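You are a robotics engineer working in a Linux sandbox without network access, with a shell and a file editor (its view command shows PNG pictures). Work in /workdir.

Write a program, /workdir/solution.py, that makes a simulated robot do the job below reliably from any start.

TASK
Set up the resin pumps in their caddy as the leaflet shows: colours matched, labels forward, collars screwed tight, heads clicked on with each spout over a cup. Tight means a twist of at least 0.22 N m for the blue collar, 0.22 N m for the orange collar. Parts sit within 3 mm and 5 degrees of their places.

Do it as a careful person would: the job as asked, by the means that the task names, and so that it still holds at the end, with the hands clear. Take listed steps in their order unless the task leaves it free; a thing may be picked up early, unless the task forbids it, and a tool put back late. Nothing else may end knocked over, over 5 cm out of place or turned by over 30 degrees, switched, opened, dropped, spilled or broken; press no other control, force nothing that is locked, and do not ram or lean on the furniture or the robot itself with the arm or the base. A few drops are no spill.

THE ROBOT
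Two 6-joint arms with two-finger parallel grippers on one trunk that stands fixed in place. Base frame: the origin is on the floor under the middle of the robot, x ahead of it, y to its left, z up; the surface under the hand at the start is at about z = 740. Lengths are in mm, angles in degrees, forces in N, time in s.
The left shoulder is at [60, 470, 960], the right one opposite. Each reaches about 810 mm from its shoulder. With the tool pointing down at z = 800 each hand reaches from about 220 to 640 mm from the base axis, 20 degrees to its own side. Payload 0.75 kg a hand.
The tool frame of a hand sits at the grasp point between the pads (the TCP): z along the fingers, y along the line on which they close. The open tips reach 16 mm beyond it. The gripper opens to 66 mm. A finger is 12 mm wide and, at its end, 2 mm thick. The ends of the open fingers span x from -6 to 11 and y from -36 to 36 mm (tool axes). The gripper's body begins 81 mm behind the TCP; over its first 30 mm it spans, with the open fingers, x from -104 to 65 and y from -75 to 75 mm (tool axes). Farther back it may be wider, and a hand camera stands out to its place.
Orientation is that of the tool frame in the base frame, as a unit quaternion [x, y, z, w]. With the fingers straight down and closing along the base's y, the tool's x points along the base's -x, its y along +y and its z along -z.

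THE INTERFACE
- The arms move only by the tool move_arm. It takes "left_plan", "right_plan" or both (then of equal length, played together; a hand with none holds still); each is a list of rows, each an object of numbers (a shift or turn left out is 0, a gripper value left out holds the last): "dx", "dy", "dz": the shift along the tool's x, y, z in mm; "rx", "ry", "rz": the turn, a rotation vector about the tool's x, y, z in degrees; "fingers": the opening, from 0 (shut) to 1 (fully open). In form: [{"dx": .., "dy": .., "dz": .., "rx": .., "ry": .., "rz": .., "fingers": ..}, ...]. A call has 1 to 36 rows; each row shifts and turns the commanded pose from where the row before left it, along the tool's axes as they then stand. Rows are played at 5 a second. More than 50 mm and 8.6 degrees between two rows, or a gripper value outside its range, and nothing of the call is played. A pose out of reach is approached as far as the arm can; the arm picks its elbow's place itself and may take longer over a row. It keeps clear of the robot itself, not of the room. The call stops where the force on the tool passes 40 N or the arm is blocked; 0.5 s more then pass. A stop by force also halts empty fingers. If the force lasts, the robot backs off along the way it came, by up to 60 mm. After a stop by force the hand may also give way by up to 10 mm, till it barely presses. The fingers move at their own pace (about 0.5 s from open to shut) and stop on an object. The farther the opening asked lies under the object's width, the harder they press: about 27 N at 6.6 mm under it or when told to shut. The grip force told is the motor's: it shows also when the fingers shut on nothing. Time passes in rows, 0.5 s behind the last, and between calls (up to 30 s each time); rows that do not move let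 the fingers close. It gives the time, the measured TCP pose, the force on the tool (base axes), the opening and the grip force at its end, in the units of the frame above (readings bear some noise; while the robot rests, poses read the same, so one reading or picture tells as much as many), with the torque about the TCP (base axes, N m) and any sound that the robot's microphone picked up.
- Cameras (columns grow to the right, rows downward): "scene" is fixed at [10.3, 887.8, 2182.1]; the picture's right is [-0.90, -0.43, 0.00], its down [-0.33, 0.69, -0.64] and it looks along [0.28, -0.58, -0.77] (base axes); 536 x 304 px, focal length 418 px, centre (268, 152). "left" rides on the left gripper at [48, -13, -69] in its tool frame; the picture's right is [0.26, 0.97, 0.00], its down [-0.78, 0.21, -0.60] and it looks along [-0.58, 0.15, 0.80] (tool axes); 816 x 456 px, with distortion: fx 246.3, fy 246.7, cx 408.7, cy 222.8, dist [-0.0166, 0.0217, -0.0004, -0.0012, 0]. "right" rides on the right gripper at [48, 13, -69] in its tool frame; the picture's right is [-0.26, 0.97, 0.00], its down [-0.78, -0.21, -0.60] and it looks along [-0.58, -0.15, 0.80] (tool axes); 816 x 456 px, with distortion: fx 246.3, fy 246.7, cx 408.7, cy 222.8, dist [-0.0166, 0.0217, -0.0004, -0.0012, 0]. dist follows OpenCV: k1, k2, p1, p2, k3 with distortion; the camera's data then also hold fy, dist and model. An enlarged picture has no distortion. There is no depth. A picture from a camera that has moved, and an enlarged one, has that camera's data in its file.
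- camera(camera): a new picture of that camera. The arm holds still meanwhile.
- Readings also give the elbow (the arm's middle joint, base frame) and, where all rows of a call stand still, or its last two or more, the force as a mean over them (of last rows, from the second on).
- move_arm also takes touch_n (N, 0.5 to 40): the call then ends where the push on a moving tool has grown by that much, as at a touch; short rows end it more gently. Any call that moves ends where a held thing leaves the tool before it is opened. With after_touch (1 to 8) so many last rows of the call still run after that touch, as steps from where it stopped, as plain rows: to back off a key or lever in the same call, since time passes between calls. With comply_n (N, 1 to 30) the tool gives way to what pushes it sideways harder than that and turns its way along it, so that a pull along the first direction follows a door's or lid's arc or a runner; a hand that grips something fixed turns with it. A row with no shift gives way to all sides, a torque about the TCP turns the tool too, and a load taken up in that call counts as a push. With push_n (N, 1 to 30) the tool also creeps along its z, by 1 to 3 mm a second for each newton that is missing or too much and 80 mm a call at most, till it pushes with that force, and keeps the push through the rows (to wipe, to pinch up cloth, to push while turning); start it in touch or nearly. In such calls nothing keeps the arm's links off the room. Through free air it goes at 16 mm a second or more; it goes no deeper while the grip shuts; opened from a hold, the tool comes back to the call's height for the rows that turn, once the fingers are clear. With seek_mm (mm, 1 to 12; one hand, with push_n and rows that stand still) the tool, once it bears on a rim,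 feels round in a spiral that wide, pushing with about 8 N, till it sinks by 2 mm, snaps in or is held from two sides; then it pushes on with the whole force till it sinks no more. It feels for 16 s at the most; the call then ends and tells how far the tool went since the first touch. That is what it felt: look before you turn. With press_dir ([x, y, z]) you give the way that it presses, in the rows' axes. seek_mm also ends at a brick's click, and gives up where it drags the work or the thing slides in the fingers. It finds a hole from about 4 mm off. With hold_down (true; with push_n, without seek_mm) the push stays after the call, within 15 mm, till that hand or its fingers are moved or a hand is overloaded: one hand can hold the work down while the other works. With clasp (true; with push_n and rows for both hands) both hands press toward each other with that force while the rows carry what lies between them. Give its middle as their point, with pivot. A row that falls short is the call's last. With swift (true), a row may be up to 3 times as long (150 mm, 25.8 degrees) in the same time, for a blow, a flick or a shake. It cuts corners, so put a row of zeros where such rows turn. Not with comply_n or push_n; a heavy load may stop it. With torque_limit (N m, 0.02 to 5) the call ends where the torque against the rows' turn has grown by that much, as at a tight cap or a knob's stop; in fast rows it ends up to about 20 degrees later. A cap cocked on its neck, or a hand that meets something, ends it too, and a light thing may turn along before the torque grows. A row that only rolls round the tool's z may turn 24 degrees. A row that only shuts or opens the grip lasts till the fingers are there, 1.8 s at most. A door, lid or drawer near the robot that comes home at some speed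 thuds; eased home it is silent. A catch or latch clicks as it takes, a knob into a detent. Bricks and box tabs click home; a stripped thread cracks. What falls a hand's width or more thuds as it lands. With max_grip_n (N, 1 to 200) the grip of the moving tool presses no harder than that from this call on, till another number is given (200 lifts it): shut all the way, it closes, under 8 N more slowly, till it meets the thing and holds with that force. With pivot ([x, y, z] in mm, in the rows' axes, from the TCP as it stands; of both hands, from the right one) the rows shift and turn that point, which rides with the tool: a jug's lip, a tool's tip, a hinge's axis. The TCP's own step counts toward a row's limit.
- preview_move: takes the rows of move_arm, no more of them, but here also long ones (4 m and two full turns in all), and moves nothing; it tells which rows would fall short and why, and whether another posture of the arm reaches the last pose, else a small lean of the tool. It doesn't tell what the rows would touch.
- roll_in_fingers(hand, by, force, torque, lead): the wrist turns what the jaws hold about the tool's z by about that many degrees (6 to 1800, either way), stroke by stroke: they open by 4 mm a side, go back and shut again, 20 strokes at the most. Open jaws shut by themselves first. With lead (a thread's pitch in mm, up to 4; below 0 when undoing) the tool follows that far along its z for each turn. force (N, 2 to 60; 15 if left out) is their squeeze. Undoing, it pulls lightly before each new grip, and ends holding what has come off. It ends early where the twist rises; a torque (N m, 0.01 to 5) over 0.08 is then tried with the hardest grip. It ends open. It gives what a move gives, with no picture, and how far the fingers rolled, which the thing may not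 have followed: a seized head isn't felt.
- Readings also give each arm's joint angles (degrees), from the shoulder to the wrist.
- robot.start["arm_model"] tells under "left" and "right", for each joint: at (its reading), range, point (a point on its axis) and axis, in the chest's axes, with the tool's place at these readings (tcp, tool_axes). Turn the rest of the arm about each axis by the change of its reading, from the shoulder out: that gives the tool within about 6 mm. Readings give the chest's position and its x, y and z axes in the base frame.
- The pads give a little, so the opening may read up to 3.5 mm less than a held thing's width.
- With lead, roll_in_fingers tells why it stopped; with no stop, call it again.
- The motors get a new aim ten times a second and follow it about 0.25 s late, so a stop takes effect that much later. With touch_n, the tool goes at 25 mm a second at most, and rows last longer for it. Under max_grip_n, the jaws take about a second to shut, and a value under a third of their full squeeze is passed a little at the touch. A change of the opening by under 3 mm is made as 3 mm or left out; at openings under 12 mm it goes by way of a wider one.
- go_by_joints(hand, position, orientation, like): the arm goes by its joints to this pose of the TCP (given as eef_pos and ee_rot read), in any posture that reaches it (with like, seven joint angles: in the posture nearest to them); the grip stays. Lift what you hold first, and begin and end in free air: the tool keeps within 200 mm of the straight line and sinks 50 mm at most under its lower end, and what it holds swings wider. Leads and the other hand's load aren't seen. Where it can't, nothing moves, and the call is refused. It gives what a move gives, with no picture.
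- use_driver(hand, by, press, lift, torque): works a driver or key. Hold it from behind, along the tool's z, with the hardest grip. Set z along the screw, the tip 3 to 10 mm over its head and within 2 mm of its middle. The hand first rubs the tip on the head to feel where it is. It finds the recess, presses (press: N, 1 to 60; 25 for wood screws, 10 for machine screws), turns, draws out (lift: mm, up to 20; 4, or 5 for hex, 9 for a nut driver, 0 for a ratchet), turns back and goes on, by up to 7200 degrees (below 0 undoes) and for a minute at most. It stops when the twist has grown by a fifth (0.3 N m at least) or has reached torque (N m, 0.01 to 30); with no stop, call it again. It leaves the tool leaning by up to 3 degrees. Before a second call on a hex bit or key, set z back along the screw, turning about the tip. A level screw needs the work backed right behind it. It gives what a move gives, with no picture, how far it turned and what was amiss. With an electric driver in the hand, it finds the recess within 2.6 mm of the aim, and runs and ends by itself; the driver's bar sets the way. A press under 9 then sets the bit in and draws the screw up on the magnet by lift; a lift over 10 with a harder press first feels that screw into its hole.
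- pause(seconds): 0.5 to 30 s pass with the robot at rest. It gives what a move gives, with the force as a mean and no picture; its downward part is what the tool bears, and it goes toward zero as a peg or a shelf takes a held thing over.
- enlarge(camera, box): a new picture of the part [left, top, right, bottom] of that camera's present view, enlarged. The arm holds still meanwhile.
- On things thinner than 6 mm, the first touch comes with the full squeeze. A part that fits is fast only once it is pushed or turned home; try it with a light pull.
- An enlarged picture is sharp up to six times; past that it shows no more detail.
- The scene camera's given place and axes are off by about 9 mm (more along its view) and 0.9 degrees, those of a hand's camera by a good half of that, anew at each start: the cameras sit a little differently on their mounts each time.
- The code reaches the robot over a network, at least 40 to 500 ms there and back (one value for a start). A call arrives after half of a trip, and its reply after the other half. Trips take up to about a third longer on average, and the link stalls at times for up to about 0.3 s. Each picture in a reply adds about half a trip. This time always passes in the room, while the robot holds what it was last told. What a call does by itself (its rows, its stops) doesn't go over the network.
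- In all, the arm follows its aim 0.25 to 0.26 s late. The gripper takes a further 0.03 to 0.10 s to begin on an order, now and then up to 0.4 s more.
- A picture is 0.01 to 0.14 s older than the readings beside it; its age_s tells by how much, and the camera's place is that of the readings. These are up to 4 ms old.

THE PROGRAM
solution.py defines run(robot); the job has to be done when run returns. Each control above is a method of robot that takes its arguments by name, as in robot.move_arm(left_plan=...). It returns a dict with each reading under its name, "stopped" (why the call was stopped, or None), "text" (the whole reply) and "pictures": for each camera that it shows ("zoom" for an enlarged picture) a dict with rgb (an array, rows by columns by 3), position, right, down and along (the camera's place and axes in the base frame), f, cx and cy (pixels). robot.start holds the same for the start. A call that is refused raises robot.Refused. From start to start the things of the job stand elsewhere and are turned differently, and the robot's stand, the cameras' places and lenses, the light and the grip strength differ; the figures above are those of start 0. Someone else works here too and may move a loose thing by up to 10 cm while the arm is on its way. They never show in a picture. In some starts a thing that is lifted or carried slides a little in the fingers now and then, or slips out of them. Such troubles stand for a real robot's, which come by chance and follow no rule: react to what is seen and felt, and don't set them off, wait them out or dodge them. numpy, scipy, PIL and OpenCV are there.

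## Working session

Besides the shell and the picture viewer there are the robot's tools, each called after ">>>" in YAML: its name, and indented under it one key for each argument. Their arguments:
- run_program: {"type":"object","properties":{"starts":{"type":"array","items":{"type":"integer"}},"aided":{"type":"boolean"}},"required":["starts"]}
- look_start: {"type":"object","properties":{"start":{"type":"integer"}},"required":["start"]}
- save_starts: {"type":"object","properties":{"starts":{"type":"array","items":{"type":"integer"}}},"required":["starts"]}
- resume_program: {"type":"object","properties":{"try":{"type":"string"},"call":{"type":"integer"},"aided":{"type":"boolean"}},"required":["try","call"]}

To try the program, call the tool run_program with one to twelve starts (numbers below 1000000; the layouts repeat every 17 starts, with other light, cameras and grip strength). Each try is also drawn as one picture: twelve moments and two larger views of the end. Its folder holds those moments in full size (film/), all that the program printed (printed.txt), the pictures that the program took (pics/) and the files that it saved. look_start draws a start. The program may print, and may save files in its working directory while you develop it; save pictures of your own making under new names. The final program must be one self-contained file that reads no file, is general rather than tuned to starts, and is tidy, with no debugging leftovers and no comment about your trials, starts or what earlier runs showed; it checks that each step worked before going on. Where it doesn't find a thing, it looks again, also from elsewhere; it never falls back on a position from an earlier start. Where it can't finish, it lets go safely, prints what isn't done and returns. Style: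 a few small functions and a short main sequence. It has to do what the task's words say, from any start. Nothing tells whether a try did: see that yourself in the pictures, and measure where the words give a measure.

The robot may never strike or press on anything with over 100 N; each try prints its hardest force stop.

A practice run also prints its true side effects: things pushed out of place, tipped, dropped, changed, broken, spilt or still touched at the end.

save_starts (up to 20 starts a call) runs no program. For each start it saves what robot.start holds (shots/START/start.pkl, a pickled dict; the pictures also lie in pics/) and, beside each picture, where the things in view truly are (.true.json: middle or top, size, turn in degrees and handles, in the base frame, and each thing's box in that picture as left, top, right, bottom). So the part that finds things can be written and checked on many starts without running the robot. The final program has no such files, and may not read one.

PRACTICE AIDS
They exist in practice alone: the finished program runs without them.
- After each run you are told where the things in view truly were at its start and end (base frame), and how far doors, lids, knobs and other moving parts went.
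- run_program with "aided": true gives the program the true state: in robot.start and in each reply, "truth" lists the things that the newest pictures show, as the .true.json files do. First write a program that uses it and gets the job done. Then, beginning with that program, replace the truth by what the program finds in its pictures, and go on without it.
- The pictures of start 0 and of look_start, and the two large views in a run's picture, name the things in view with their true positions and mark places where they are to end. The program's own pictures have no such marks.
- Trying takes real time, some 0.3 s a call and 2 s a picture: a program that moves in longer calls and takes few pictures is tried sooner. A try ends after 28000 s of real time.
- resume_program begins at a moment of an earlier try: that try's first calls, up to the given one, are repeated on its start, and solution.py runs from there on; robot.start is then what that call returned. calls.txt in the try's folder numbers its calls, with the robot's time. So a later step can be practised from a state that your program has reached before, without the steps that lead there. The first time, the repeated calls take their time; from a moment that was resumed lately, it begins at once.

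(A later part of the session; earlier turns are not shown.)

```bash
cd /workdir; cat src/i_hands.py
```

```text
# ---------------------------------------------------------------- taking and letting go

def has_moved(thing, before):
    change = untwist(inv(before) @ thing.pose())
    return norm(thing.middle() - carry(before, thing.centre)) > 14 or norm(change[3:]) > 14


def approach(arm, thing, grip, opening, posture):
    """Goes to a posture short of a grip and then closer, making sure that the thing is still there."""
    before = thing.pose()
    make_way(arm)
    go(arm, posture, opening)
    for short in (BACK_OFF, 0.55 * BACK_OFF):
        settle(arm, thing.pose() @ grip @ shift(z=-short), 3, tries=2)
        if not recognise(arm, thing) or has_moved(thing, before):
            raise Trouble(f"the {thing} is not where it was")
    settle(arm, thing.pose() @ grip @ shift(z=-short), 2.5, tries=2)


def close_on(arm, thing, grip, width, posture):
    """Moves in from a posture short of the grip and pinches the thing."""
    approach(arm, thing, grip, opening_for(width), posture)
    if settle(arm, thing.pose() @ grip, 2.2, tries=4, blocked=7) < 5:
        centre(arm, thing.pose() @ grip)
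        set_fingers(arm, 0, max_grip_n=SQUEEZE[thing.kind])
        if -7 < arm.opening - width < 5:
            return
    thing.loosen(spread(5, 5) if thing.kind in LIES else FLAT / 5)
    let_go(arm, opening_for(width))
    raise Trouble(f"the fingers did not get hold of the {thing}")


def hold(arm, thing, grip):
    """From now on the thing goes with this hand."""
    thing.put(arm.pose() @ inv(grip), spread(2, 3), arm)
    arm.held, arm.width = thing, arm.opening


def still_holds(arm):
    return arm.opening > arm.width - 5


def check_grip(arm, *also):
    """Measures how the held thing sits in the fingers; gives whether it showed, and the picture, which takes in these points too."""
    thing = arm.held
    if not still_holds(arm):
        raise Trouble(f"the {thing} has slipped out of the fingers")
    thing.loosen(spread(1.5, 2))
    picture = photograph(arm, np.vstack([thing.marks(100, 15), *also]))
    return confirm(picture, thing) or refit(picture, thing), picture


def let_go(arm, opening):
    """Opens the fingers and draws them back."""
    if arm.held and arm.held.parent is arm:
        arm.held.put(arm.held.pose(), spread(3, 4))
    set_fingers(arm, opening)
    arm.held = None
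    slide(arm, arm.pose() @ shift(z=-BACK_OFF))


def pick_up(thing, options, grip):
    arm, (pose, width) = options.arm, options.grips.one(grip)
    close_on(arm, thing, pose, width, options.q[0][grip])
    hold(arm, thing, pose)
    slide(arm, shift(z=LIFT[thing.kind]) @ arm.pose(), 10)
    check_grip(arm)


def hand_over(giver, grip, width):
    """Passes what one hand holds to the other, which takes it with this grip."""
    thing, taker = giver.held, giver.other()
    offering, waiting = meeting(giver, thing, grip)
    go(giver, offering)
    check_grip(giver)
    close_on(taker, thing, grip, width, waiting)
    hold(taker, thing, grip)
    let_go(giver, opening_for(giver.width))
    check_grip(taker)
    park(giver)


def compare(arm, place, watched):
    """Measures the held thing against the base of its place."""
    thing = arm.held
    seat = carry(place.pose(), thing.corners[thing.corners[:, 2] > -20] * 1.2)
    seen, *pictures = check_grip(arm, seat)
    if watched:
        pictures.append(photograph(arm.other(), np.vstack([thing.marks(100, 10 if seen else 40), seat])))
        seen = confirm(pictures[1], thing) or seen or refit(pictures[1], thing)
    if place.base and not seen:
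        raise Trouble(f"the {thing} does not show in the fingers")
    if place.base and not sum(confirm(picture, place.base) for picture in pictures):
        before = place.base.pose()
        if not recognise(arm.other() if watched else arm, place.base) or has_moved(place.base, before):
            raise Trouble(f"the {place.base} is not where it was")


def call_watcher(arm, spot):
    """Brings the other hand's camera to look at a spot from the side; tells whether it could."""
    with contextlib.suppress(Trouble):
        return bool(look([arm.other()], spot, 160, 65, [spot - arm.camera.pose()[:3, 3]], arm.held))


def wiggle(arm, point):
    """Moves this point of the tool round a small spiral and back to its middle; gives why it stopped, if it did."""
    angles = np.arange(0, 1100, 45)
    spiral = carry(turn("z", angles), [(1, 0, 0)])[:, 0] * np.interp(angles, (0, 900, 1080), (1.5, 4.5, 0))[:, None]
    return follow(arm, [fine_step(arm, point, aside, weights=(4, 4, 0.2)) for aside in spiral], 2, 1)


def ease_down(arm, goal, point, rim, loose=True):
    """Lowers the tool towards goal in small steps till it bears on something; gives how far it stays above.

    Till it is past the rim, the wrist steers it; where a loose fit catches, it is wiggled once.
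    """
    def miss():
        return (carry(goal, point) - carry(arm.pose(), point))[0]

    reach = -arm.screws(arm.pose()[:3, 3])[2, 1]
    pressed, waited, wiggles = 0, 0, int(loose)
    while miss()[2] < 1.5:
        height, steering, sink = -miss()[2], 0.7 * (-miss()[2] > rim - 3 and pressed < 3), 0
        if pressed < 0.66 * reach + 2 * (wiggles < loose) + 8 * (height > rim + 5):
            waited = waited + 1 if height < rim + 7 and steering * norm(miss()[:2]) > 1 and waited < 2 else 0
            sink, turning = 0 if waited else 3, untwist(goal @ inv(arm.pose()))[3:] * steering
            move = np.r_[miss()[:2] * steering, -sink]
            if follow(arm, [fine_step(arm, point, move, turning, (4, 4, 1 if sink else 0.2), sink > 0)]):
                raise Trouble(f"the {arm.name} hand was stopped")
        elif wiggles and height > 3:
            wiggle(arm, point)
            wiggles -= 1
        else:
            break
        sunk = height + miss()[2]
        pressed = 0 if sunk > 2.5 else max(pressed + sink - sunk, 0)
    if pressed > 3:
        strain_by(arm, np.eye(6)[1] * (1 - pressed) / reach)
    return -miss()[2]


def bring_over(arm, place):
    """Carries the held thing to above its place, anew if it swings in the fingers; gives the turn in which it will sit."""
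    thing = arm.held
    for _ in range(3):
        grips = Grips(inv(thing.local)[None], [arm.width], place.extra[:, None])
        options = Options(arm, thing, place.pose(), place.heights[0], grips)
        options.costs += detour(arm.joints(), options.q[2])
        heading = next(options.ranked(), None)
        if heading is None:
            raise Trouble(f"the {thing} cannot be set down as it is held")
        make_way(arm)
        go(arm, options.q[2][heading])
        check_grip(arm)
        if angle_between(thing.pose()[:3, 2], place.pose()[:3, 2]) < 8:
            break
    return turn("z", HEADINGS[heading[0]])


def set_down(arm, place):
    """Lowers the held thing into its place, looking at both on the way."""
    thing, heading = arm.held, bring_over(arm, place)
    watched = place.base and call_watcher(arm, place.pose()[:3, 3] + 20 * UP)
    if place.base:
        thing.seats[place.base] = place.local

    def goal():
        return place.pose() @ heading @ inv(thing.local)

    for heights in (place.heights, place.heights[-1:], place.heights[-1:]):
        for height in heights:
            compare(arm, place, watched)
            settle(arm, shift(z=height) @ goal(), 2.5, carry(thing.local, -height * UP), tries=2, blocked=8)
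        compare(arm, place, watched)
        above = ease_down(arm, goal(), thing.local[:3, 3], height - 10)
        if above < 4 or not place.base:
            thing.put(likeness(thing, place.pose() @ heading, thing.pose()), spread(2, 3), place.base)
            return make_way(arm)
        slide(arm, shift(z=height - above) @ arm.pose())
    raise Trouble(f"the {thing} does not go into its place")


def draw_out(thing):
    """Drags a thing that no grip takes out into the open, with the closed fingertips on its top."""
    top = shift(*thing.middle()[:2], thing.marks(300)[:, 2].max() - 3)
    lean, roll = combos(range(0, 51, 10), range(0, 360, 30))
    tips = Grips(turn("y", 180 + lean) @ turn("z", roll) @ shift(*-FINGERTIPS), 0 * lean, lean / 20)
    options = Options(by_nearness(thing.middle())[0], thing, top, 10, tips)
    arm, room, choices = options.arm, options.room, []
    drags = turn("z", HEADINGS)[:, None] @ shift(np.arange(10, 71, 10)) @ turn("z", -HEADINGS)[:, None]
    free = room.tree.query(carry(drags, thing.marks(60)))[0].min(2).sum(1) + room.tree.query(carry(drags[:, -1], top[:3, 3] + 70 * UP))[0][:, 0] * 3
    for grip, way in itertools.product(itertools.islice(options.ranked(), 25), range(len(HEADINGS))):
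        path = follow_range(arm, room, drags[way] @ top @ tips.poses[grip], options.q[1][grip], 0)
        if len(path) == len(drags[way]) and in_work_area(carry(drags[way, -1], top[:3, 3]) - (60, 0, 0)):
            choices.append((options.costs[grip] + 2 * strain(path[-1]) - free[way] / 50, grip, way))
    if not choices:
        raise Trouble(f"no grip takes the {thing}")
    _, grip, way = min(choices)
    pose = inv(thing.pose()) @ top @ tips.poses[grip]
    approach(arm, thing, pose, 0, options.q[0][grip])
    settle(arm, shift(z=9) @ thing.pose() @ pose, 2, tries=3)
    ease_down(arm, shift(z=-7) @ thing.pose() @ pose, FINGERTIPS, 8, loose=False)
    slide(arm, drags[way, -1] @ arm.pose(), 8)
    thing.put(drags[way, -1] @ thing.pose(), spread(8, 12))
    slide(arm, shift(z=BACK_OFF) @ arm.pose())


def carry_towards(thing, goal):
    """Takes a thing to its place or, failing that, to where it can be taken better."""
    cost, options, grip, second, place = plan_transfer(thing, goal)
    if not np.isfinite(cost):
        return draw_out(thing)
    arm = options.arm
    pick_up(thing, options, grip)
    if second:
        hand_over(arm, *options.grips.one(second))
        arm = arm.other()
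    set_down(arm, place)
    let_go(arm, opening_for(arm.width))


def lay_aside(arm):
    """Lifts what the hand holds and stands it in a free place."""
    thing = arm.held
    with contextlib.suppress(Trouble):
        slide(arm, shift(z=LIFT[thing.kind]) @ arm.pose())
    for place in rest_places(thing):
        with contextlib.suppress(Trouble):
            if still_holds(arm):
                return set_down(arm, place)


def recover():
    """Empties the hands after a step has gone wrong."""
    for arm in world.arms:
        thing = arm.held
        if thing:
            if still_holds(arm):
                lay_aside(arm)
            lost = not still_holds(arm)
            with contextlib.suppress(Trouble):
                let_go(arm, opening_for(arm.width))
            thing.known = not lost


# ---------------------------------------------------------------- drawing the caddy within reach

WORK_PLACE = np.array([335.0, -75.0, 180.0])


def flat_pose(place):
    return shift(place[..., 0], place[..., 1], TABLE) @ turn("z", place[..., 2])


@functools.cache
def caddy_grips(caddy):
    """Grips on the two inner pocket walls together, and for a long reach on one outer wall."""
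    y, flip, lean, side = combos((12, 20, 28, 36, 44), (90, -90), range(-40, 41, 10), (-14, -7, 0, 7, 14))
    tips = turn("y", 180 + lean) @ turn("x", side) @ shift(z=-13)
    both = shift(0, y, 25 + np.abs(side) / 3) @ turn("z", flip) @ tips
    one = [shift(x, y, 26) @ turn("z", flip) @ tips for x in (-86, 86)]
    cost = np.abs(side) / 5 + np.abs(lean) / 40
    grips = Grips(np.vstack([both] + one), np.repeat([52.5, 4.8, 4.8], len(y)), np.r_[cost, cost + 9, cost + 9], [0])
    hands = {width: hand_pieces(1, opening_for(width))[5:] for width in set(grips.widths)}
    cross_walls = caddy.cloud[np.abs(caddy.cloud[:, 1] - POCKET["blue"][1]) > 28]
    for kind, width in enumerate(grips.widths):
        gap = -depth_inside(hands[width], carry(inv(grips.poses[0, kind]), cross_walls))
        grips.costs[0, kind] += 2 * ramp(gap, 14, 5) if gap > 5 else np.inf
    return grips


def caddy_way(caddy, room):
    """Poses along which the caddy slides to the work place, as clear of other things as can be."""
    start = np.r_[caddy.pose()[:2, 3], WORK_PLACE[2] + wrap(yaw_of(caddy.pose()) - WORK_PLACE[2])]
    rim, draw = caddy.pieces[0].skin(14), np.random.default_rng(0)
    rim = rim[(rim[:, 2] < 8) & (np.abs(rim[:, :2] / (110, 75)).max(1) > 0.9)]
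    best, least = np.array([start + (WORK_PLACE - start) * share for share in (0, 0.3, 0.6, 1)]), np.inf
    for trial in range(600):
        stops = best + draw.normal(size=(4, 3)) * np.outer((0, 1, 1, 0.3), (1, 1, 0.6)) * trial * (600 - trial) / 4000
        path = np.vstack([np.linspace(a, b, 12, endpoint=False) for a, b in zip(stops, stops[1:])] + [stops[-1]])
        points = carry(flat_pose(path), rim)
        gaps = np.minimum(room.tree.query(points, distance_upper_bound=30)[0], points[..., 0] - STAND_FRONT).min(1)
        cost = (8 * np.maximum(ramp(gaps, 30, 0) - ramp(gaps[0], 30, 0) * (gaps[0] < 20) / 2, 0).max() ** 2 + 4 * ramp(gaps, 30, 0).mean()
                + norm(np.diff(stops, axis=0) * (1, 1, 1.5), axis=1).sum() / 150 + norm((stops[-1] - WORK_PLACE) / (15, 20, 8)) ** 2)
        if cost < least:
            best, least, way = stops, cost, path
    return flat_pose(way)


def drag_caddy(caddy):
    """Takes the caddy by its pocket walls as far along its way as one grip allows; tells whether it was there."""
    arm = by_nearness(caddy.middle())[0]
    locate(caddy, 1, [arm])
    options = Options(arm, caddy, caddy.pose(), 10, caddy_grips(caddy))
    way = caddy_way(caddy, options.room)
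    if norm(untwist(inv(caddy.pose()) @ way[-1]) / (22, 22, 99, 99, 99, 10)) < 1:
        return True
    choices = []
    for grip in itertools.islice(options.ranked(), 60):
        width = options.grips.widths[grip[1]]
        path = follow_range(arm, options.room, way @ options.grips.poses[grip], options.q[1][grip], width)
        if len(path) > 3:
            choices.append((options.costs[grip] + strain(path).mean() - 12 * len(path) / len(way), grip, width, len(path)))
    if not choices:
        raise Trouble("the caddy is out of reach")
    _, grip, width, count = min(choices)
    close_on(arm, caddy, options.grips.poses[grip], width, options.q[0][grip])
    way = way[:count if width > 10 else min(count, 12)]
    poses = way @ inv(way[0]) @ arm.pose()
    if not follow(arm, arm.inverse(poses, np.sign(arm.joints()[4])), 8, 3):
        slide(arm, poses[-1], 8)
    relax(arm)
    T = arm.pose() @ inv(options.grips.poses[grip])
    caddy.put(flat_pose(np.r_[T[:2, 3], yaw_of(T)]), FLAT / 3)
    let_go(arm, opening_for(width))
    return False
```

```bash
cd /workdir; cat src/j_steps.py src/z_main.py; cat dev/hook.py
```

```text
# ---------------------------------------------------------------- the steps of the leaflet

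COLLAR_RESTING, COLLAR_HOME, COLLAR_GRIP, COLLAR_WIDTH = -3.7, -12.9, 15.0, 35.7
PITCH, STROKE, TIGHT = 3.0, 268, 0.3
HEAD_HOME, HEAD_TOP = 24.0, 25.0


def label_of(bottle):
    """The colour of a bottle's label and the turn that brings it to the front, if it has been seen."""
    face, colour = np.unravel_index(bottle.labels[:, :2].argmax(), (4, 2))
    if bottle.labels[face, colour] > max(12, bottle.labels[face, 2]):
        return COLOURS[colour], turn("z", -90 * face)


def learn_label(bottle):
    """Looks at a bottle from one side after another till its label shows."""
    directions = []
    while len(directions) < 4 and not label_of(bottle):
        view(bottle, 55, directions)
    return label_of(bottle)


def place_for(thing, colour):
    """Where the leaflet puts a thing; None for a bottle whose label does not show."""
    caddy = world.one("caddy")
    if thing.kind == "bottle":
        if not learn_label(thing):
            return None
        thing.colour, front = label_of(thing)
        return Place(thing, caddy, shift(*POCKET[thing.colour], CADDY_FLOOR) @ front, (48, 34))
    if thing.kind == "cup":
        return Place(thing, caddy, shift(*RING[colour], CADDY_FLOOR), (32, 18))
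    if thing.kind == "pump":
        return Place(thing, world.one("bottle", colour), shift(z=BOTTLE_HEIGHT), (140, 26))
    pump = world.one("pump", colour)
    if thing.kind == "collar":
        return Place(thing, pump, shift(z=COLLAR_RESTING), (54, 34, 16))
    forward = turn("z", yaw_of(caddy.pose()) - 90 - yaw_of(pump.pose()))
    return Place(thing, pump, shift(z=HEAD_HOME) @ forward, (32, 22))


def misplacement(thing, place):
    """How far a thing is from its place: aside and above in mm, tilted and turned in degrees."""
    T = inv(place.pose()) @ thing.pose()
    return norm(T[:2, 3]), T[2, 3], angle_between(T[:3, 2], UP), yaw_of(T) * (SYMMETRY[thing.kind] > 0)


def sits(thing, place):
    aside, above, tilted, turned = misplacement(thing, place)
    log("SITS", thing, np.array([aside, above, tilted, turned]))
    return aside < 4.5 and above < (8 if thing.kind in ("collar", "head") else 3.5) and tilted < 8 and abs(turned) < 30


def install(thing, colour=None):
    """Brings a thing into its place and sees that it sits there."""
    for _ in range(5):
        locate(thing, 1)
        place = place_for(thing, colour)
        if place and sits(thing, place):
            return thing.put(thing.pose(), spread(0.5, 0.5), place.base)
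        world.snaps = 0
        carry_towards(thing, place)
    raise Trouble(f"the {thing} does not get to its place")


def from_above(thing, tool, width, headings=HEADINGS):
    """The arm, grip, width and posture with which a tool pose on a thing's axis is best reached."""
    grips, choices = Grips(tool[None], [width], 0.0, headings), []
    for arm in world.arms:
        options = Options(arm, thing, thing.pose(), 0, grips)
        choices += [(options.costs[grip] + abs(options.q[1][grip][5]) / 90, options, grip) for grip in options.ranked()]
    if not choices:
        raise Trouble(f"the {thing} cannot be reached from above")
    _, options, grip = min(choices, key=lambda choice: choice[0])
    return options.arm, thing, *grips.one(grip), options.q[0][grip]


def spin(arm, angle, pace, sink=0.0, **options):
    """Turns the tool about its axis by the last joint while it sinks by so much; gives why it stopped."""
    end = fine_step(arm, (0, 0, 0), -sink * UP, sinking=True) + angle * np.eye(6)[5]
    return follow(arm, np.linspace(arm.joints(), end, int(abs(angle) / 5) + 2)[1:], 35, pace, **options)


def stroke(arm, collar, angle, pace, torque):
    """Takes a fresh grip on the collar and screws it on; tells whether it came to resist with this torque."""
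    set_fingers(arm, opening_for(COLLAR_WIDTH))
    spin(arm, -STROKE / 2 - arm.readings[5], 8)
    goal = likeness(collar, collar.pose(), arm.pose() @ turn("y", 180)) @ shift(z=COLLAR_GRIP) @ turn("y", 180)
    settle(arm, goal, 2, tries=3)
    centre(arm, goal)
    set_fingers(arm, 0)
    if abs(arm.opening - COLLAR_WIDTH + 1) > 3:
        raise Trouble(f"the fingers have missed the {collar}")
    start, thread = arm.readings[5], max(collar.local[2, 3] - COLLAR_HOME, 0)
    stopped = spin(arm, angle, pace, min(angle * PITCH / 360, thread), torque_limit=torque)
    collar.local = shift(z=-min((arm.readings[5] - start) * PITCH / 360, thread)) @ collar.local
    log("ROLL", round(arm.readings[5] - start), torque, stopped)
    return "torque" in (stopped or "")


def tighten(collar):
    """Screws a collar down till it resists, proves the twist slowly, and sees that it is all the way down."""
    arm, *grip = from_above(collar, shift(z=COLLAR_GRIP) @ turn("y", 180), COLLAR_WIDTH)
    close_on(arm, *grip)
    try:
        tight = any(stroke(arm, collar, STROKE, 8, 0.15) and stroke(arm, collar, 20, 1, TIGHT) for _ in range(8))
    finally:
        let_go(arm, opening_for(COLLAR_WIDTH))
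        collar.loosen(spread(3, 3))
    locate(collar, 2)
    _, above, tilted, _ = misplacement(collar, place_for(collar, collar.colour))
    log("SITS screwed", tight, above + COLLAR_RESTING - COLLAR_HOME, tilted)
    if not tight or above + COLLAR_RESTING > COLLAR_HOME + 3.5 or tilted > 6:
        raise Trouble(f"the {collar} is not screwed tight")


def press_till_snap(arm):
    """Pushes straight down with the fingertips, harder and harder and rocking them in between, till something snaps."""
    per_newton, force = -np.degrees(arm.screws(carry(arm.pose(), FINGERTIPS)[0])[2]) / 1000 / JOINT_STIFFNESS, 0
    for more in (20, 5, 5):
        if not world.snaps:
            if strain_by(arm, more * per_newton)["stopped"]:
                return
            force += more
        if not world.snaps and wiggle(arm, FINGERTIPS):
            return
    strain_by(arm, -force * per_newton)


def click_on(head):
    """Presses a head onto its stem till it is heard to snap."""
    arm, _, grip, _, posture = from_above(head, shift(z=HEAD_TOP) @ turn("y", 180) @ shift(*-FINGERTIPS), 0)
    approach(arm, head, grip, 15, posture)
    goal = shift(*carry(head.pose(), HEAD_TOP * UP)[0]) @ turn("z", yaw_of(arm.pose())) @ turn("x", 180) @ shift(*-FINGERTIPS)
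    settle(arm, goal @ shift(z=-6), 2, tries=3)
    ease_down(arm, goal @ shift(z=3), FINGERTIPS, 5, loose=False)
    press_till_snap(arm)
    slide(arm, arm.pose() @ shift(z=-BACK_OFF))
    head.loosen(spread(1, 4))
    if not world.snaps:
        raise Trouble(f"the {head} does not click")


def aim_spout(head):
    """Turns a head till its spout points at the ring."""
    for _ in range(5):
        head.loosen(spread(1, 3))
        locate(head, 2)
        turned = misplacement(head, place_for(head, head.colour))[3]
        log("SITS spout", turned)
        if abs(turned) < 2.2:
            return
        arm, *grip = from_above(head, shift(z=22) @ turn("y", 180), 26, [0, 180])
        close_on(arm, *grip)
        head.loosen(spread(1, 3))
        track(photograph(arm, head.marks(100, 12)), head)
        turned = misplacement(head, place_for(head, head.colour))[3]
        spin(arm, turned, 1)
        head.local = head.local @ turn("z", -turned)
        let_go(arm, opening_for(26))
    raise Trouble(f"the spout of the {head} does not stay over its ring")


def fit_collar(collar):
    install(collar, collar.colour)
    tighten(collar)
    collar.fast = True


def fit_head(head):
    if not head.fast:
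        install(head, head.colour)
        aim_spout(head)
        click_on(head)
        head.fast = True
    aim_spout(head)


def bring_caddy():
    caddy = world.one("caddy")
    for _ in range(6):
        if drag_caddy(caddy):
            return
    raise Trouble("the caddy does not come within reach")


def attempt(step, *arguments):
    """Does a step, and does it again from the beginning if it goes wrong; tells whether it worked."""
    for _ in range(4):
        try:
            step(*arguments)
            return True
        except Exception as trouble:
            print(trouble)
            log(traceback.format_exc() if not isinstance(trouble, Trouble) else "")
                recover()
    return False


def furnish(robot):
    """Sets up the arms and the things to be found."""
    world.begin(robot)
    world.arms += [Arm("left", 1), Arm("right", -1)]
    world.things += [Thing("caddy", caddy_pieces()), Thing("leaflet", leaflet_pieces()),
                     Thing("rack", rack_pieces(*COLOURS)), Thing("board", board_pieces())]
    for colour in COLOURS:
        world.things += [Thing("bottle", bottle_pieces()), Thing("pump", pump_pieces(colour), colour),
                         Thing("collar", collar_pieces(colour), colour), Thing("head", head_pieces(colour), colour),
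                         Thing("cup", cup_pieces())]


def fit_bottles():
    for bottle in sorted(world.all("bottle"), key=lambda bottle: bottle.middle()[0]):
        install(bottle)


def fit_cup(colour):
    ring = carry(world.one("caddy").pose(), (*RING[colour], 0))
    free = [cup for cup in world.all("cup") if cup.colour in (None, colour)]
    cup = min(free, key=lambda cup: (cup.colour != colour, norm(cup.middle() - ring)))
    cup.colour = colour
    install(cup, colour)


def look_over():
    """Sees that the later steps have left spouts and cups as they should be."""
    for colour in COLOURS:
        fit_head(world.one("head", colour))
    for colour in COLOURS:
        fit_cup(colour)


def leaflet_steps():
    """What is to be done, in the order of the leaflet."""
    steps = [("bottles in their pockets", fit_bottles)]
    steps += [(f"{colour} pump in its bottle", install, world.one("pump", colour), colour) for colour in COLOURS]
    steps += [(f"{colour} collar tight", fit_collar, world.one("collar", colour)) for colour in COLOURS]
    steps += [(f"{colour} head clicked on", fit_head, world.one("head", colour)) for colour in COLOURS]
    return steps + [(f"cup under the {colour} spout", fit_cup, colour) for colour in COLOURS] + [("last look", look_over)]


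def run(robot):
    furnish(robot)
    todo = [("finding the parts", survey), ("caddy within reach", bring_caddy)] + leaflet_steps()
    while todo and attempt(*todo[0][1:]):
        todo.pop(0)
    for arm in world.arms:
        attempt(park, arm)
    print("Not done: " + ", ".join(step[0] for step in todo) if todo else "All done.")

# ======================= development hooks (not part of the final program)
import pickle, time, traceback, sys
np.set_printoptions(precision=1, suppress=True, linewidth=200)
DEV = dict(log=open("log.txt", "w"), n=0, truth={}, t0=time.time(), time=0, calls=0)
def log(*a):
    print(f"[{DEV['calls']} t{DEV['time']:.0f}]", *a, file=DEV["log"], flush=True)
def snapshot():
    out = []
    for f in world.frames:
        d = {k: v for k, v in f.__dict__.items() if k in ("local", "known", "colour", "kind", "errors", "readings", "to_joints", "leftover", "opening", "grey", "labels", "name", "width", "lead", "play", "fast")}
        d["parent"] = world.frames.index(f.parent) if getattr(f, "parent", None) else None
        d["held"] = world.frames.index(f.held) if getattr(f, "held", None) else None
        out.append(d)
    return dict(frames=out, P=world.covariance.astype(np.float64), truth=dict(DEV["truth"]))
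class Spy:
    def __init__(s, robot):
        s.robot, s.start, s.Refused = robot, robot.start, robot.Refused
        s.keep(robot.start)
    def keep(s, r):
        ts = r.get("truth") or []
        for name in {t["name"] for t in ts}:
            new = [t for t in ts if t["name"] == name]
            if name == "dosing cup" and len(new) == 1:
                old = DEV["truth"].get(name, [])
                new += sorted(old, key=lambda t: -norm(np.subtract(t["centre"], new[0]["centre"])))[:len(old) > 1 or (len(old) == 1 and norm(np.subtract(old[0]["centre"], new[0]["centre"])) > 30)]
            DEV["truth"][name] = new
    def __getattr__(s, name):
        def call(**k):
            r = getattr(s.robot, name)(**k)
            DEV["calls"] += 1; DEV["time"] = r.get("time", DEV["time"]); s.keep(r); DEV["reply"] = r
            DEV.setdefault("all", []).append((name, k, {a: b for a, b in r.items() if a not in ("pictures", "truth")}))
            if name != "enlarge":
                h = k.get("hand") or ("left" if "left_plan" in k else "right")
                extra = " | ".join(l for l in r["text"].split("\n") if not l.startswith(("time", "left_", "right_", "chest", "picture", "scene", "Picture")) and "joints allow" not in l and "stops so far" not in l)[:700]
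                log("   ", name, h, len(k.get(h + "_plan", ())), {a: b for a, b in k.items() if "plan" not in a}, r[h + "_eef_pos"], "F", r[h + "_force"], "w", r[h + "_gripper_width"], f"Tz {world.arms[h == 'right'].pose()[:3, 2] @ r[h + '_ft_torque']:.2f} q6 {r[h + '_joint angles'][6]}" * (DEV.get("tz", 0)), extra)
            return r
        return call
_photograph = photograph
def photograph(arm, points):
    p = _photograph(arm, points); DEV["n"] += 1; p.n = DEV["n"]
    d = DEV["reply"]["pictures"]["zoom"]
    pickle.dump(dict(snapshot(), jpg=cv2.imencode(".jpg", np.ascontiguousarray(d["rgb"][..., ::-1]), [cv2.IMWRITE_JPEG_QUALITY, 96, cv2.IMWRITE_JPEG_SAMPLING_FACTOR, cv2.IMWRITE_JPEG_SAMPLING_FACTOR_444])[1], f=p.f, centre=p.centre, arm=arm.name, call=DEV["calls"]), open(f"p{p.n:03d}.pkl", "wb"))
    log("PIC", p.n, arm.name, "f", round(p.f))
    return p
TRUE_NAME = {"caddy": "pump caddy", "rack": "pump board", "board": "bottle board", "leaflet": "leaflet", "cup": "dosing cup", "blue cup": "dosing cup", "orange cup": "dosing cup", "blue bottle": "square resin bottle", "orange bottle": "square hardener bottle", "blue head": "blue pump head", "orange head": "orange pump head"}
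def truth_error(thing, T=None):
    T = thing.pose() if T is None else T
    names = ["square resin bottle", "square hardener bottle"] if str(thing) == "bottle" else [TRUE_NAME.get(str(thing), str(thing))]
    ts = [t for n in names for t in DEV["truth"].get(n, [])]
    if not ts: return ""
    m = carry(T, thing.centre)[0]; t = min(ts, key=lambda t: norm(m - t["centre"]))
    return f"err {m - t['centre']} tilt {angle_between(T[:3, 2], UP):.0f}/{t['tilt']} yaw {yaw_of(T):.0f}/{t['yaw']:.0f}"
_fine = fine_step
def fine_step(arm, point, move, *a, **k):
    if not k: log("      fine", np.array(move), f"z {carry(arm.pose(), point)[0, 2]:.1f}")
    return _fine(arm, point, move, *a, **k)
_fuse = World.fuse
def fuse(self, residual, noise):
    fit = getattr(residual, "__self__", None)
    if fit is None: return _fuse(self, residual, noise)
    s = fit.surprise(); _fuse(self, residual, noise)
    if fit.thing.kind != "hand": log("  fused", fit.thing, f"q {fit.quality:.2f} seen {fit.seen:.2f} chi {s:.0f}", truth_error(fit.thing))
World.fuse = fuse
def traced(name):
    f = globals()[name]
    def g(*a, **k):
        show = lambda v: getattr(v, "name", None) or (str(v) if isinstance(v, (Thing, str, int, float)) else "")
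        t = time.process_time()
        if name in MARK: pickle.dump(snapshot(), open(f"s{DEV['calls']:03d}.pkl", "wb"))
        if name != "settle": log(">>", name, *[show(v) for v in a])
        try: r = f(*a, **k)
        except Trouble as e:
            log("!!", name, e); raise
        if name == "plan_transfer" and r[1] is None: log("<< plan none")
        elif name == "plan_transfer": log("<< plan", round(r[0], 1), r[1].arm.name, describe(r[1].grips, r[2]), r[3] and describe(r[1].grips, r[3]), r[4].pose()[:3, 3], f"cpu {time.process_time() - t:.1f}")
        elif name in ("ease_down", "settle", "refit"): log("<<", name, r if r is None else round(r, 1))
        return r
    globals()[name] = g
def describe(g, k):
    T = g.poses[k]; return f"w{g.widths[k[1]]} h{k[0] * 15} lean{angle_between(T[:3, 2], -UP) * (1 if T[2, 0] < 0 else -1):.0f} at{T[:3, 3]}"
MARK = ("bring_caddy", "install", "tighten", "click_on", "aim_spout")
for name in MARK + ("plan_transfer", "pick_up", "hand_over", "set_down", "locate", "let_go", "settle", "recover", "ease_down", "wiggle", "call_watcher", "refit", "drag_caddy", "scan", "draw_out"):
    if name in globals(): traced(name)
def resume(robot, path):
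    """world as it was at a mark of an earlier try"""
    robot.start["pictures"] = dict(robot.start.get("pictures") or {})
    for n in ("left", "right"):
        if n not in robot.start["pictures"]: robot.start["pictures"][n] = dict(rgb=np.zeros((456, 816, 3), np.uint8), f=246.3, cx=408.7, cy=222.8)
    furnish(robot); d = pickle.loads(path)
    for p in world.all("pump"): p.seats[world.one("rack")] = shift(*RACK_HOLE[p.colour])
    for f, v in zip(world.frames, d["frames"]):
        v = dict(v); p, h = v.pop("parent"), v.pop("held"); f.__dict__.update(v)
        if isinstance(f, Arm): f.held = world.frames[h] if h else None; f.true_pose = None; f.hand.shape(hand_pieces(f.side, f.opening))
        else: f.parent = world.frames[p] if p is not None else None
    world.covariance = d["P"].copy(); world.one("rack").shape(rack_pieces()); DEV["truth"].update(d["truth"])
    for arm in world.arms:
        if arm.name + "_joint angles" in robot.start: arm.note(robot.start)
_run = run
def run(robot):
    try: _run(Spy(robot))
    except Exception:
        log(traceback.format_exc()); print(traceback.format_exc()[-900:])
    pickle.dump(snapshot(), open("end.pkl", "wb")); pickle.dump((DEV.get("all"), {a: b for a, b in robot.start.items() if a != "pictures"}), open("calls.pkl", "wb"))
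    log("real", round(time.time() - DEV["t0"]), "cpu", round(time.process_time()))
```

```bash
cd /workdir; cat dev/ls_; cat dev/lg; cat dev/mkres; cat dev/ed.py; cat dev/w7.py; ls runs/026_start9 | head -30
```

```text
#!/bin/bash
# ls_ run [from] [to] : outline of a log
awk -v a=${2:-0} -v b=${3:-99999} '{n=substr($1,2)+0} n>=a && n<=b' /workdir/runs/$1/log.txt | grep -E 'Error|>> (install|tighten|hand_over|wiggle|recover|drag|scan|click|aim)|<< (plan|ease|refit)|!! (install|tighten|bring|click|aim)|SITS|real|sound|heard|click' | sed -e 's/ t[0-9]*\]/]/; s/  */ /g; s/\[ /[/g; s/>> //; s/<< //; s/ cpu .*//; s/ease_down/ease/' | cut -c1-${W:-150} | awk '{k=$2; if (k=="scan" && last=="scan") next; last=k; if (k=="install"||k=="tighten"||k=="!!") printf "\n"; printf "%s ", $0}'; echo
#!/bin/bash
# lg run from to : compact log
awk -v a=${2:-0} -v b=${3:-99999} '{n=substr($1,2)+0} n>=a && n<=b' /workdir/runs/$1/log.txt | grep -v 'settle\|>> ease\|>> refit' | sed -e 's/ t[0-9]*\]/]/; s/move_arm //; s/  */ /g; s/\[ /[/g; s/ {} / /; s/ err / /; s/fused //' | cut -c1-${W:-170}
#!/bin/bash
# mkres RUN CALL|pNNN main.py : dev build that resumes from the mark at that call (or the state at a picture)
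cd /workdir; python3 - "$@" <<'P'
import sys,base64,zlib,pickle
run,call,main=sys.argv[1:4]
d=pickle.load(open(f'runs/{run}/'+(call if call[0]=='p' else f's{int(call):03d}')+'.pkl','rb'));d.pop('jpg',0)
b=base64.b64encode(zlib.compress(pickle.dumps(d))).decode()
open('/tmp/res_main.py','w').write(f'\nimport base64, zlib\nSTATE = zlib.decompress(base64.b64decode("{b}"))\n'+open(main).read())
P
./build.sh dev /tmp/res_main.py
import sys
def sub(f, a, b, n=1):
    p=f'/workdir/src/{f}.py' if '/' not in f else f
    s=open(p).read()
    assert s.count(a)>=1, ('missing', f, a[:60])
    assert n!=1 or s.count(a)==1, ('many', f, a[:60])
    open(p,'w').write(s.replace(a,b))
def between(f, a, b, new):
    """replace from start of a up to (not including) b; b=None: to the end"""
    p=f'/workdir/src/{f}.py'; s=open(p).read(); i=s.index(a); j=s.index(b,i+1) if b else len(s)
    open(p,'w').write(s[:i]+new+s[j:])
from off import *
run,call,kind,colour=sys.argv[1:5]
d=pickle.load(open(f'/workdir/runs/{run}/s{int(call):03d}.pkl','rb'));restore(d);world.one('rack').shape(rack_pieces())
for a in world.arms: a.hand.shape(hand_pieces(a.side,a.opening))
t=world.one(kind,colour) if kind not in('bottle','cup') else world.all(kind)[int(colour)]
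print(t.pose()[:3,3],t.pose()[:3,2], 'in rack',carry(inv(world.one('rack').pose()),t.middle()),'rack',world.one('rack').pose()[:3,3],yaw_of(world.one('rack').pose()))
for arm in world.arms:
    o=Options(arm,t,t.pose(),LIFT[t.kind]); n=np.isfinite(o.costs).sum(); r=list(o.ranked())
    print(arm.name,'reachable',n,'clear',len(r))
    for g in r[:8]:
        T=t.pose()@o.grips.poses[g]; print('  ',round(o.costs[g],1),g,'tool z',T[:3,2].round(2),'gap',o.room.clearance(o.q[1][g],opening_for(o.grips.widths[g[1]])).round(1),o.q[1][g])
    o=Options(arm,t,t.pose(),LIFT[t.kind]); rows=[]
    for g in zip(*np.nonzero(np.isfinite(o.costs))):
        op=opening_for(o.grips.widths[g[1]]);gaps=o.room.clearance(o.q[:,g[0],g[1]],op)
        L=arm.links(o.q[1][g]);b=hand_balls(arm.side,round(op));P=carry(L[-1],b[:,:3]);each=o.room.gaps(P[:,None],b[:,3:]);k=each.argmin()
        rows.append((gaps.min(),gaps,g,(t.pose()@o.grips.poses[g])[:3,2].round(2),b[k],P[k],o.costs[g]))
    for r in sorted(rows,key=lambda r:-r[0])[:12]: print(r[1],tuple(map(int,r[2])),*r[3:])
calls.pkl
calls.txt
end.pkl
film
film.png
log.txt
p001.pkl
p002.pkl
p003.pkl
p004.pkl
p005.pkl
p006.pkl
p007.pkl
p008.pkl
p009.pkl
p010.pkl
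p011.pkl
p012.pkl
p013.pkl
p014.pkl
p015.pkl
p016.pkl
p017.pkl
p018.pkl
p019.pkl
p020.pkl
p021.pkl
p022.pkl
p023.pkl
p024.pkl
```

```bash
cd /workdir; grep -n "drag_caddy\|fused caddy\|!!" runs/026_start9/log.txt | cut -c1-170 | head -120
```

```text
15:[10 t17]   fused caddy q 0.92 seen 0.92 chi 0 err [-2.6  0.5 -0. ] tilt 0/0 yaw 21/20
16:[10 t17]   fused caddy q 0.92 seen 0.92 chi 0 err [-2.7  0.4 -0. ] tilt 0/0 yaw 21/20
19:[12 t19]   fused caddy q 0.91 seen 1.00 chi 1 err [-1.5 -2.   0. ] tilt 0/0 yaw 21/20
22:[14 t22]   fused caddy q 0.85 seen 0.99 chi 7 err [ 2.4 -3.6  0. ] tilt 0/0 yaw 20/20
25:[16 t26]   fused caddy q 0.82 seen 1.00 chi 1 err [ 2.8 -4.7  0.1] tilt 0/0 yaw 20/20
28:[18 t32]   fused caddy q 0.85 seen 0.97 chi 1 err [ 2.2 -4.4  0.1] tilt 0/0 yaw 20/20
33:[21 t39]   fused caddy q 0.95 seen 0.98 chi 3 err [-4.3  3.6  0.1] tilt 0/0 yaw 21/20
36:[23 t42]   fused caddy q 0.93 seen 0.96 chi 3 err [-4.2  3.7  0. ] tilt 0/0 yaw 20/20
39:[25 t47]   fused caddy q 0.90 seen 0.99 chi 2 err [-3.7  3.2  0. ] tilt 0/0 yaw 20/20
42:[27 t49]   fused caddy q 0.90 seen 0.99 chi 0 err [-3.7  3.3  0. ] tilt 0/0 yaw 20/20
48:[30 t57]   fused caddy q 0.91 seen 0.99 chi 0 err [-3.7  3.3  0. ] tilt 0/0 yaw 20/20
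62:[38 t70]   fused caddy q 0.91 seen 0.93 chi 0 err [-3.6  3.1  0. ] tilt 0/0 yaw 20/20
79:[42 t80]   fused caddy q 0.72 seen 0.68 chi 0 err [-3.3  3.3  0.2] tilt 0/0 yaw 20/20
99:[49 t98]   fused caddy q 0.93 seen 0.06 chi 2 err [-2.4  4.6  0.3] tilt 0/0 yaw 20/20
141:[67 t124] >> drag_caddy caddy
146:[70 t132]   fused caddy q 0.91 seen 0.98 chi 1 err [-1.9  4.5  0.3] tilt 0/0 yaw 20/20
151:[73 t135] !! drag_caddy the caddy is not where it was
152:[73 t135] !! bring_caddy the caddy is not where it was
156:[73 t135] >> drag_caddy caddy
167:[82 t146]   fused caddy q 0.92 seen 0.92 chi 2 err [-1.8  2.9 -0.1] tilt 0/0 yaw 19/19
169:[83 t146]   fused caddy q 0.91 seen 0.92 chi 0 err [-1.9  2.9 -0.1] tilt 0/0 yaw 19/19
174:[86 t153]   fused caddy q 0.95 seen 0.77 chi 2 err [-2.7  3.8 -0.1] tilt 0/0 yaw 19/19
178:[88 t155]   fused caddy q 0.90 seen 0.72 chi 2 err [-2.6  4.  -0.1] tilt 0/0 yaw 19/19
190:[96 t177] >> drag_caddy caddy
201:[105 t188]   fused caddy q 0.89 seen 0.93 chi 1 err [-2.9  3.  -0. ] tilt 0/0 yaw 151/151
203:[106 t188]   fused caddy q 0.84 seen 0.94 chi 0 err [-3.   3.2 -0. ] tilt 0/0 yaw 151/151
207:[108 t194]   fused caddy q 0.90 seen 0.75 chi 2 err [-2.6  3.4 -0.1] tilt 0/0 yaw 151/151
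211:[110 t196]   fused caddy q 0.88 seen 0.69 chi 1 err [-2.7  3.2 -0.1] tilt 0/0 yaw 151/151
222:[117 t208] >> drag_caddy caddy
230:[123 t214]   fused caddy q 0.92 seen 0.86 chi 38 err [-3.9  4.2 -0. ] tilt 0/0 yaw 156/155
232:[124 t214]   fused caddy q 0.89 seen 0.88 chi 1 err [-4.3  4.5 -0. ] tilt 0/0 yaw 156/155
236:[126 t218]   fused caddy q 0.89 seen 0.75 chi 2 err [-4.   3.6 -0. ] tilt 0/0 yaw 156/155
240:[128 t220]   fused caddy q 0.88 seen 0.68 chi 2 err [-4.   3.4 -0. ] tilt 0/0 yaw 156/155
251:[135 t233] >> drag_caddy caddy
259:[141 t238]   fused caddy q 0.94 seen 0.86 chi 24 err [-4.   3.2 -0. ] tilt 0/0 yaw 163/162
261:[142 t238]   fused caddy q 0.90 seen 0.88 chi 1 err [-4.3  3.5 -0. ] tilt 0/0 yaw 163/162
265:[144 t242]   fused caddy q 0.90 seen 0.75 chi 2 err [-3.7  3.  -0. ] tilt 0/0 yaw 163/162
269:[146 t244]   fused caddy q 0.88 seen 0.69 chi 1 err [-3.8  2.8 -0. ] tilt 0/0 yaw 163/162
282:[154 t257] >> drag_caddy caddy
290:[160 t263]   fused caddy q 0.95 seen 0.87 chi 23 err [-4.2  3.9 -0. ] tilt 0/0 yaw 163/162
292:[161 t263]   fused caddy q 0.90 seen 0.88 chi 1 err [-4.4  4.3 -0. ] tilt 0/0 yaw 163/162
297:[164 t268]   fused caddy q 0.91 seen 0.75 chi 1 err [-4.1  3.8 -0. ] tilt 0/0 yaw 163/162
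301:[166 t270]   fused caddy q 0.89 seen 0.70 chi 2 err [-4.   3.7 -0. ] tilt 0/0 yaw 163/162
312:[173 t283] >> drag_caddy caddy
320:[179 t289]   fused caddy q 0.94 seen 0.87 chi 21 err [-4.1  3.9 -0. ] tilt 0/0 yaw 162/162
322:[180 t289]   fused caddy q 0.89 seen 0.88 chi 1 err [-4.3  4.2 -0. ] tilt 0/0 yaw 162/162
326:[182 t293]   fused caddy q 0.91 seen 0.75 chi 1 err [-4.1  3.7 -0. ] tilt 0/0 yaw 162/162
330:[184 t295]   fused caddy q 0.88 seen 0.68 chi 2 err [-4.   3.5 -0. ] tilt 0/0 yaw 162/162
347:[195 t311] !! bring_caddy the caddy does not come within reach
351:[195 t311] >> drag_caddy caddy
359:[201 t317]   fused caddy q 0.95 seen 0.86 chi 21 err [-4.5  3.8 -0. ] tilt 0/0 yaw 163/162
361:[202 t317]   fused caddy q 0.89 seen 0.87 chi 1 err [-4.7  4.1 -0. ] tilt 0/0 yaw 163/162
367:[206 t324]   fused caddy q 0.88 seen 0.72 chi 1 err [-4.4  3.8 -0. ] tilt 0/0 yaw 163/162
371:[208 t326]   fused caddy q 0.89 seen 0.69 chi 0 err [-4.4  3.7 -0. ] tilt 0/0 yaw 163/162
384:[216 t338] >> drag_caddy caddy
392:[222 t344]   fused caddy q 0.94 seen 0.86 chi 18 err [-4.3  3.5 -0. ] tilt 0/0 yaw 164/164
394:[223 t344]   fused caddy q 0.90 seen 0.88 chi 1 err [-4.5  4.  -0. ] tilt 0/0 yaw 164/164
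398:[225 t348]   fused caddy q 0.91 seen 0.73 chi 0 err [-4.1  3.9 -0. ] tilt 0/0 yaw 164/164
403:[228 t351]   fused caddy q 0.88 seen 0.68 chi 0 err [-4.2  3.8 -0. ] tilt 0/0 yaw 164/164
414:[235 t363] >> drag_caddy caddy
422:[241 t369]   fused caddy q 0.94 seen 0.85 chi 18 err [-4.   3.7 -0. ] tilt 0/0 yaw 164/164
424:[242 t369]   fused caddy q 0.90 seen 0.87 chi 1 err [-4.2  4.1 -0. ] tilt 0/0 yaw 164/164
428:[244 t373]   fused caddy q 0.91 seen 0.72 chi 1 err [-3.8  4.  -0. ] tilt 0/0 yaw 164/164
432:[246 t375]   fused caddy q 0.88 seen 0.69 chi 1 err [-3.9  3.9 -0. ] tilt 0/0 yaw 164/164
443:[253 t386] >> drag_caddy caddy
451:[259 t392]   fused caddy q 0.94 seen 0.85 chi 16 err [-4.5  3.9 -0. ] tilt 0/0 yaw 165/164
453:[260 t392]   fused caddy q 0.89 seen 0.88 chi 1 err [-4.7  4.3 -0. ] tilt 0/0 yaw 165/164
457:[262 t396]   fused caddy q 0.90 seen 0.74 chi 1 err [-4.3  3.9 -0. ] tilt 0/0 yaw 165/164
461:[264 t398]   fused caddy q 0.89 seen 0.69 chi 1 err [-4.2  3.8 -0. ] tilt 0/0 yaw 165/164
472:[271 t410] >> drag_caddy caddy
480:[277 t416]   fused caddy q 0.94 seen 0.85 chi 16 err [-4.4  3.6 -0. ] tilt 0/0 yaw 165/164
482:[278 t416]   fused caddy q 0.90 seen 0.88 chi 1 err [-4.6  3.9 -0. ] tilt 0/0 yaw 165/164
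488:[282 t422]   fused caddy q 0.91 seen 0.77 chi 1 err [-4.2  3.8 -0. ] tilt 0/0 yaw 165/164
492:[284 t424]   fused caddy q 0.89 seen 0.69 chi 1 err [-4.3  3.6 -0. ] tilt 0/0 yaw 165/164
503:[291 t435] >> drag_caddy caddy
511:[297 t441]   fused caddy q 0.94 seen 0.85 chi 17 err [-4.6  3.6 -0. ] tilt 0/0 yaw 165/164
513:[298 t441]   fused caddy q 0.89 seen 0.87 chi 1 err [-4.8  3.9 -0. ] tilt 0/0 yaw 165/164
517:[300 t445]   fused caddy q 0.91 seen 0.74 chi 0 err [-4.5  3.7 -0. ] tilt 0/0 yaw 165/164
521:[302 t447]   fused caddy q 0.89 seen 0.69 chi 0 err [-4.6  3.7 -0. ] tilt 0/0 yaw 165/164
532:[309 t458] !! bring_caddy the caddy does not come within reach
536:[309 t458] >> drag_caddy caddy
544:[315 t464]   fused caddy q 0.94 seen 0.85 chi 15 err [-4.8  3.9 -0. ] tilt 0/0 yaw 165/164
546:[316 t464]   fused caddy q 0.89 seen 0.87 chi 1 err [-5.   4.2 -0. ] tilt 0/0 yaw 165/164
550:[318 t468]   fused caddy q 0.92 seen 0.75 chi 0 err [-4.8  3.9 -0. ] tilt 0/0 yaw 165/164
554:[320 t470]   fused caddy q 0.88 seen 0.68 chi 2 err [-4.8  3.8 -0. ] tilt 0/0 yaw 165/164
565:[327 t482] >> drag_caddy caddy
573:[333 t487]   fused caddy q 0.94 seen 0.85 chi 16 err [-4.   3.4 -0. ] tilt 0/0 yaw 166/165
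575:[334 t487]   fused caddy q 0.89 seen 0.87 chi 0 err [-4.1  3.6 -0. ] tilt 0/0 yaw 166/165
580:[337 t492]   fused caddy q 0.89 seen 0.77 chi 0 err [-4.1  3.4 -0. ] tilt 0/0 yaw 166/165
584:[339 t494]   fused caddy q 0.89 seen 0.69 chi 0 err [-4.1  3.4 -0. ] tilt 0/0 yaw 166/165
595:[346 t506] >> drag_caddy caddy
599:[348 t507]   fused caddy q 0.88 seen 0.98 chi 12 err [-5.1  3.5  0. ] tilt 0/0 yaw 166/165
603:[350 t510]   fused caddy q 0.89 seen 0.72 chi 2 err [-4.5  3.7  0. ] tilt 0/0 yaw 166/165
607:[352 t511]   fused caddy q 0.87 seen 0.67 chi 1 err [-4.5  3.5  0. ] tilt 0/0 yaw 166/165
618:[359 t523] >> drag_caddy caddy
626:[365 t528]   fused caddy q 0.93 seen 0.85 chi 18 err [-4.1  3.7 -0. ] tilt 0/0 yaw 166/165
628:[366 t528]   fused caddy q 0.88 seen 0.87 chi 1 err [-4.3  4.  -0. ] tilt 0/0 yaw 166/165
633:[369 t534]   fused caddy q 0.90 seen 0.75 chi 0 err [-4.4  3.8 -0. ] tilt 0/0 yaw 166/165
637:[371 t535]   fused caddy q 0.87 seen 0.68 chi 2 err [-4.4  3.6 -0. ] tilt 0/0 yaw 166/165
648:[378 t547] >> drag_caddy caddy
656:[384 t552]   fused caddy q 0.93 seen 0.85 chi 15 err [-4.5  3.6 -0. ] tilt 0/0 yaw 166/165
658:[385 t552]   fused caddy q 0.89 seen 0.87 chi 1 err [-4.7  3.8 -0. ] tilt 0/0 yaw 166/165
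664:[389 t559]   fused caddy q 0.90 seen 0.75 chi 0 err [-4.5  3.7 -0. ] tilt 0/0 yaw 166/165
668:[391 t561]   fused caddy q 0.89 seen 0.70 chi 1 err [-4.5  3.5 -0. ] tilt 0/0 yaw 166/165
682:[401 t577] >> drag_caddy caddy
686:[403 t578]   fused caddy q 0.90 seen 0.98 chi 11 err [-6.1  4.5  0. ] tilt 0/0 yaw 167/167
692:[407 t584]   fused caddy q 0.88 seen 0.73 chi 1 err [-5.5  4.5  0. ] tilt 0/0 yaw 167/167
696:[409 t585]   fused caddy q 0.90 seen 0.69 chi 1 err [-5.4  4.4  0. ] tilt 0/0 yaw 167/167
707:[416 t596] !! bring_caddy the caddy does not come within reach
```

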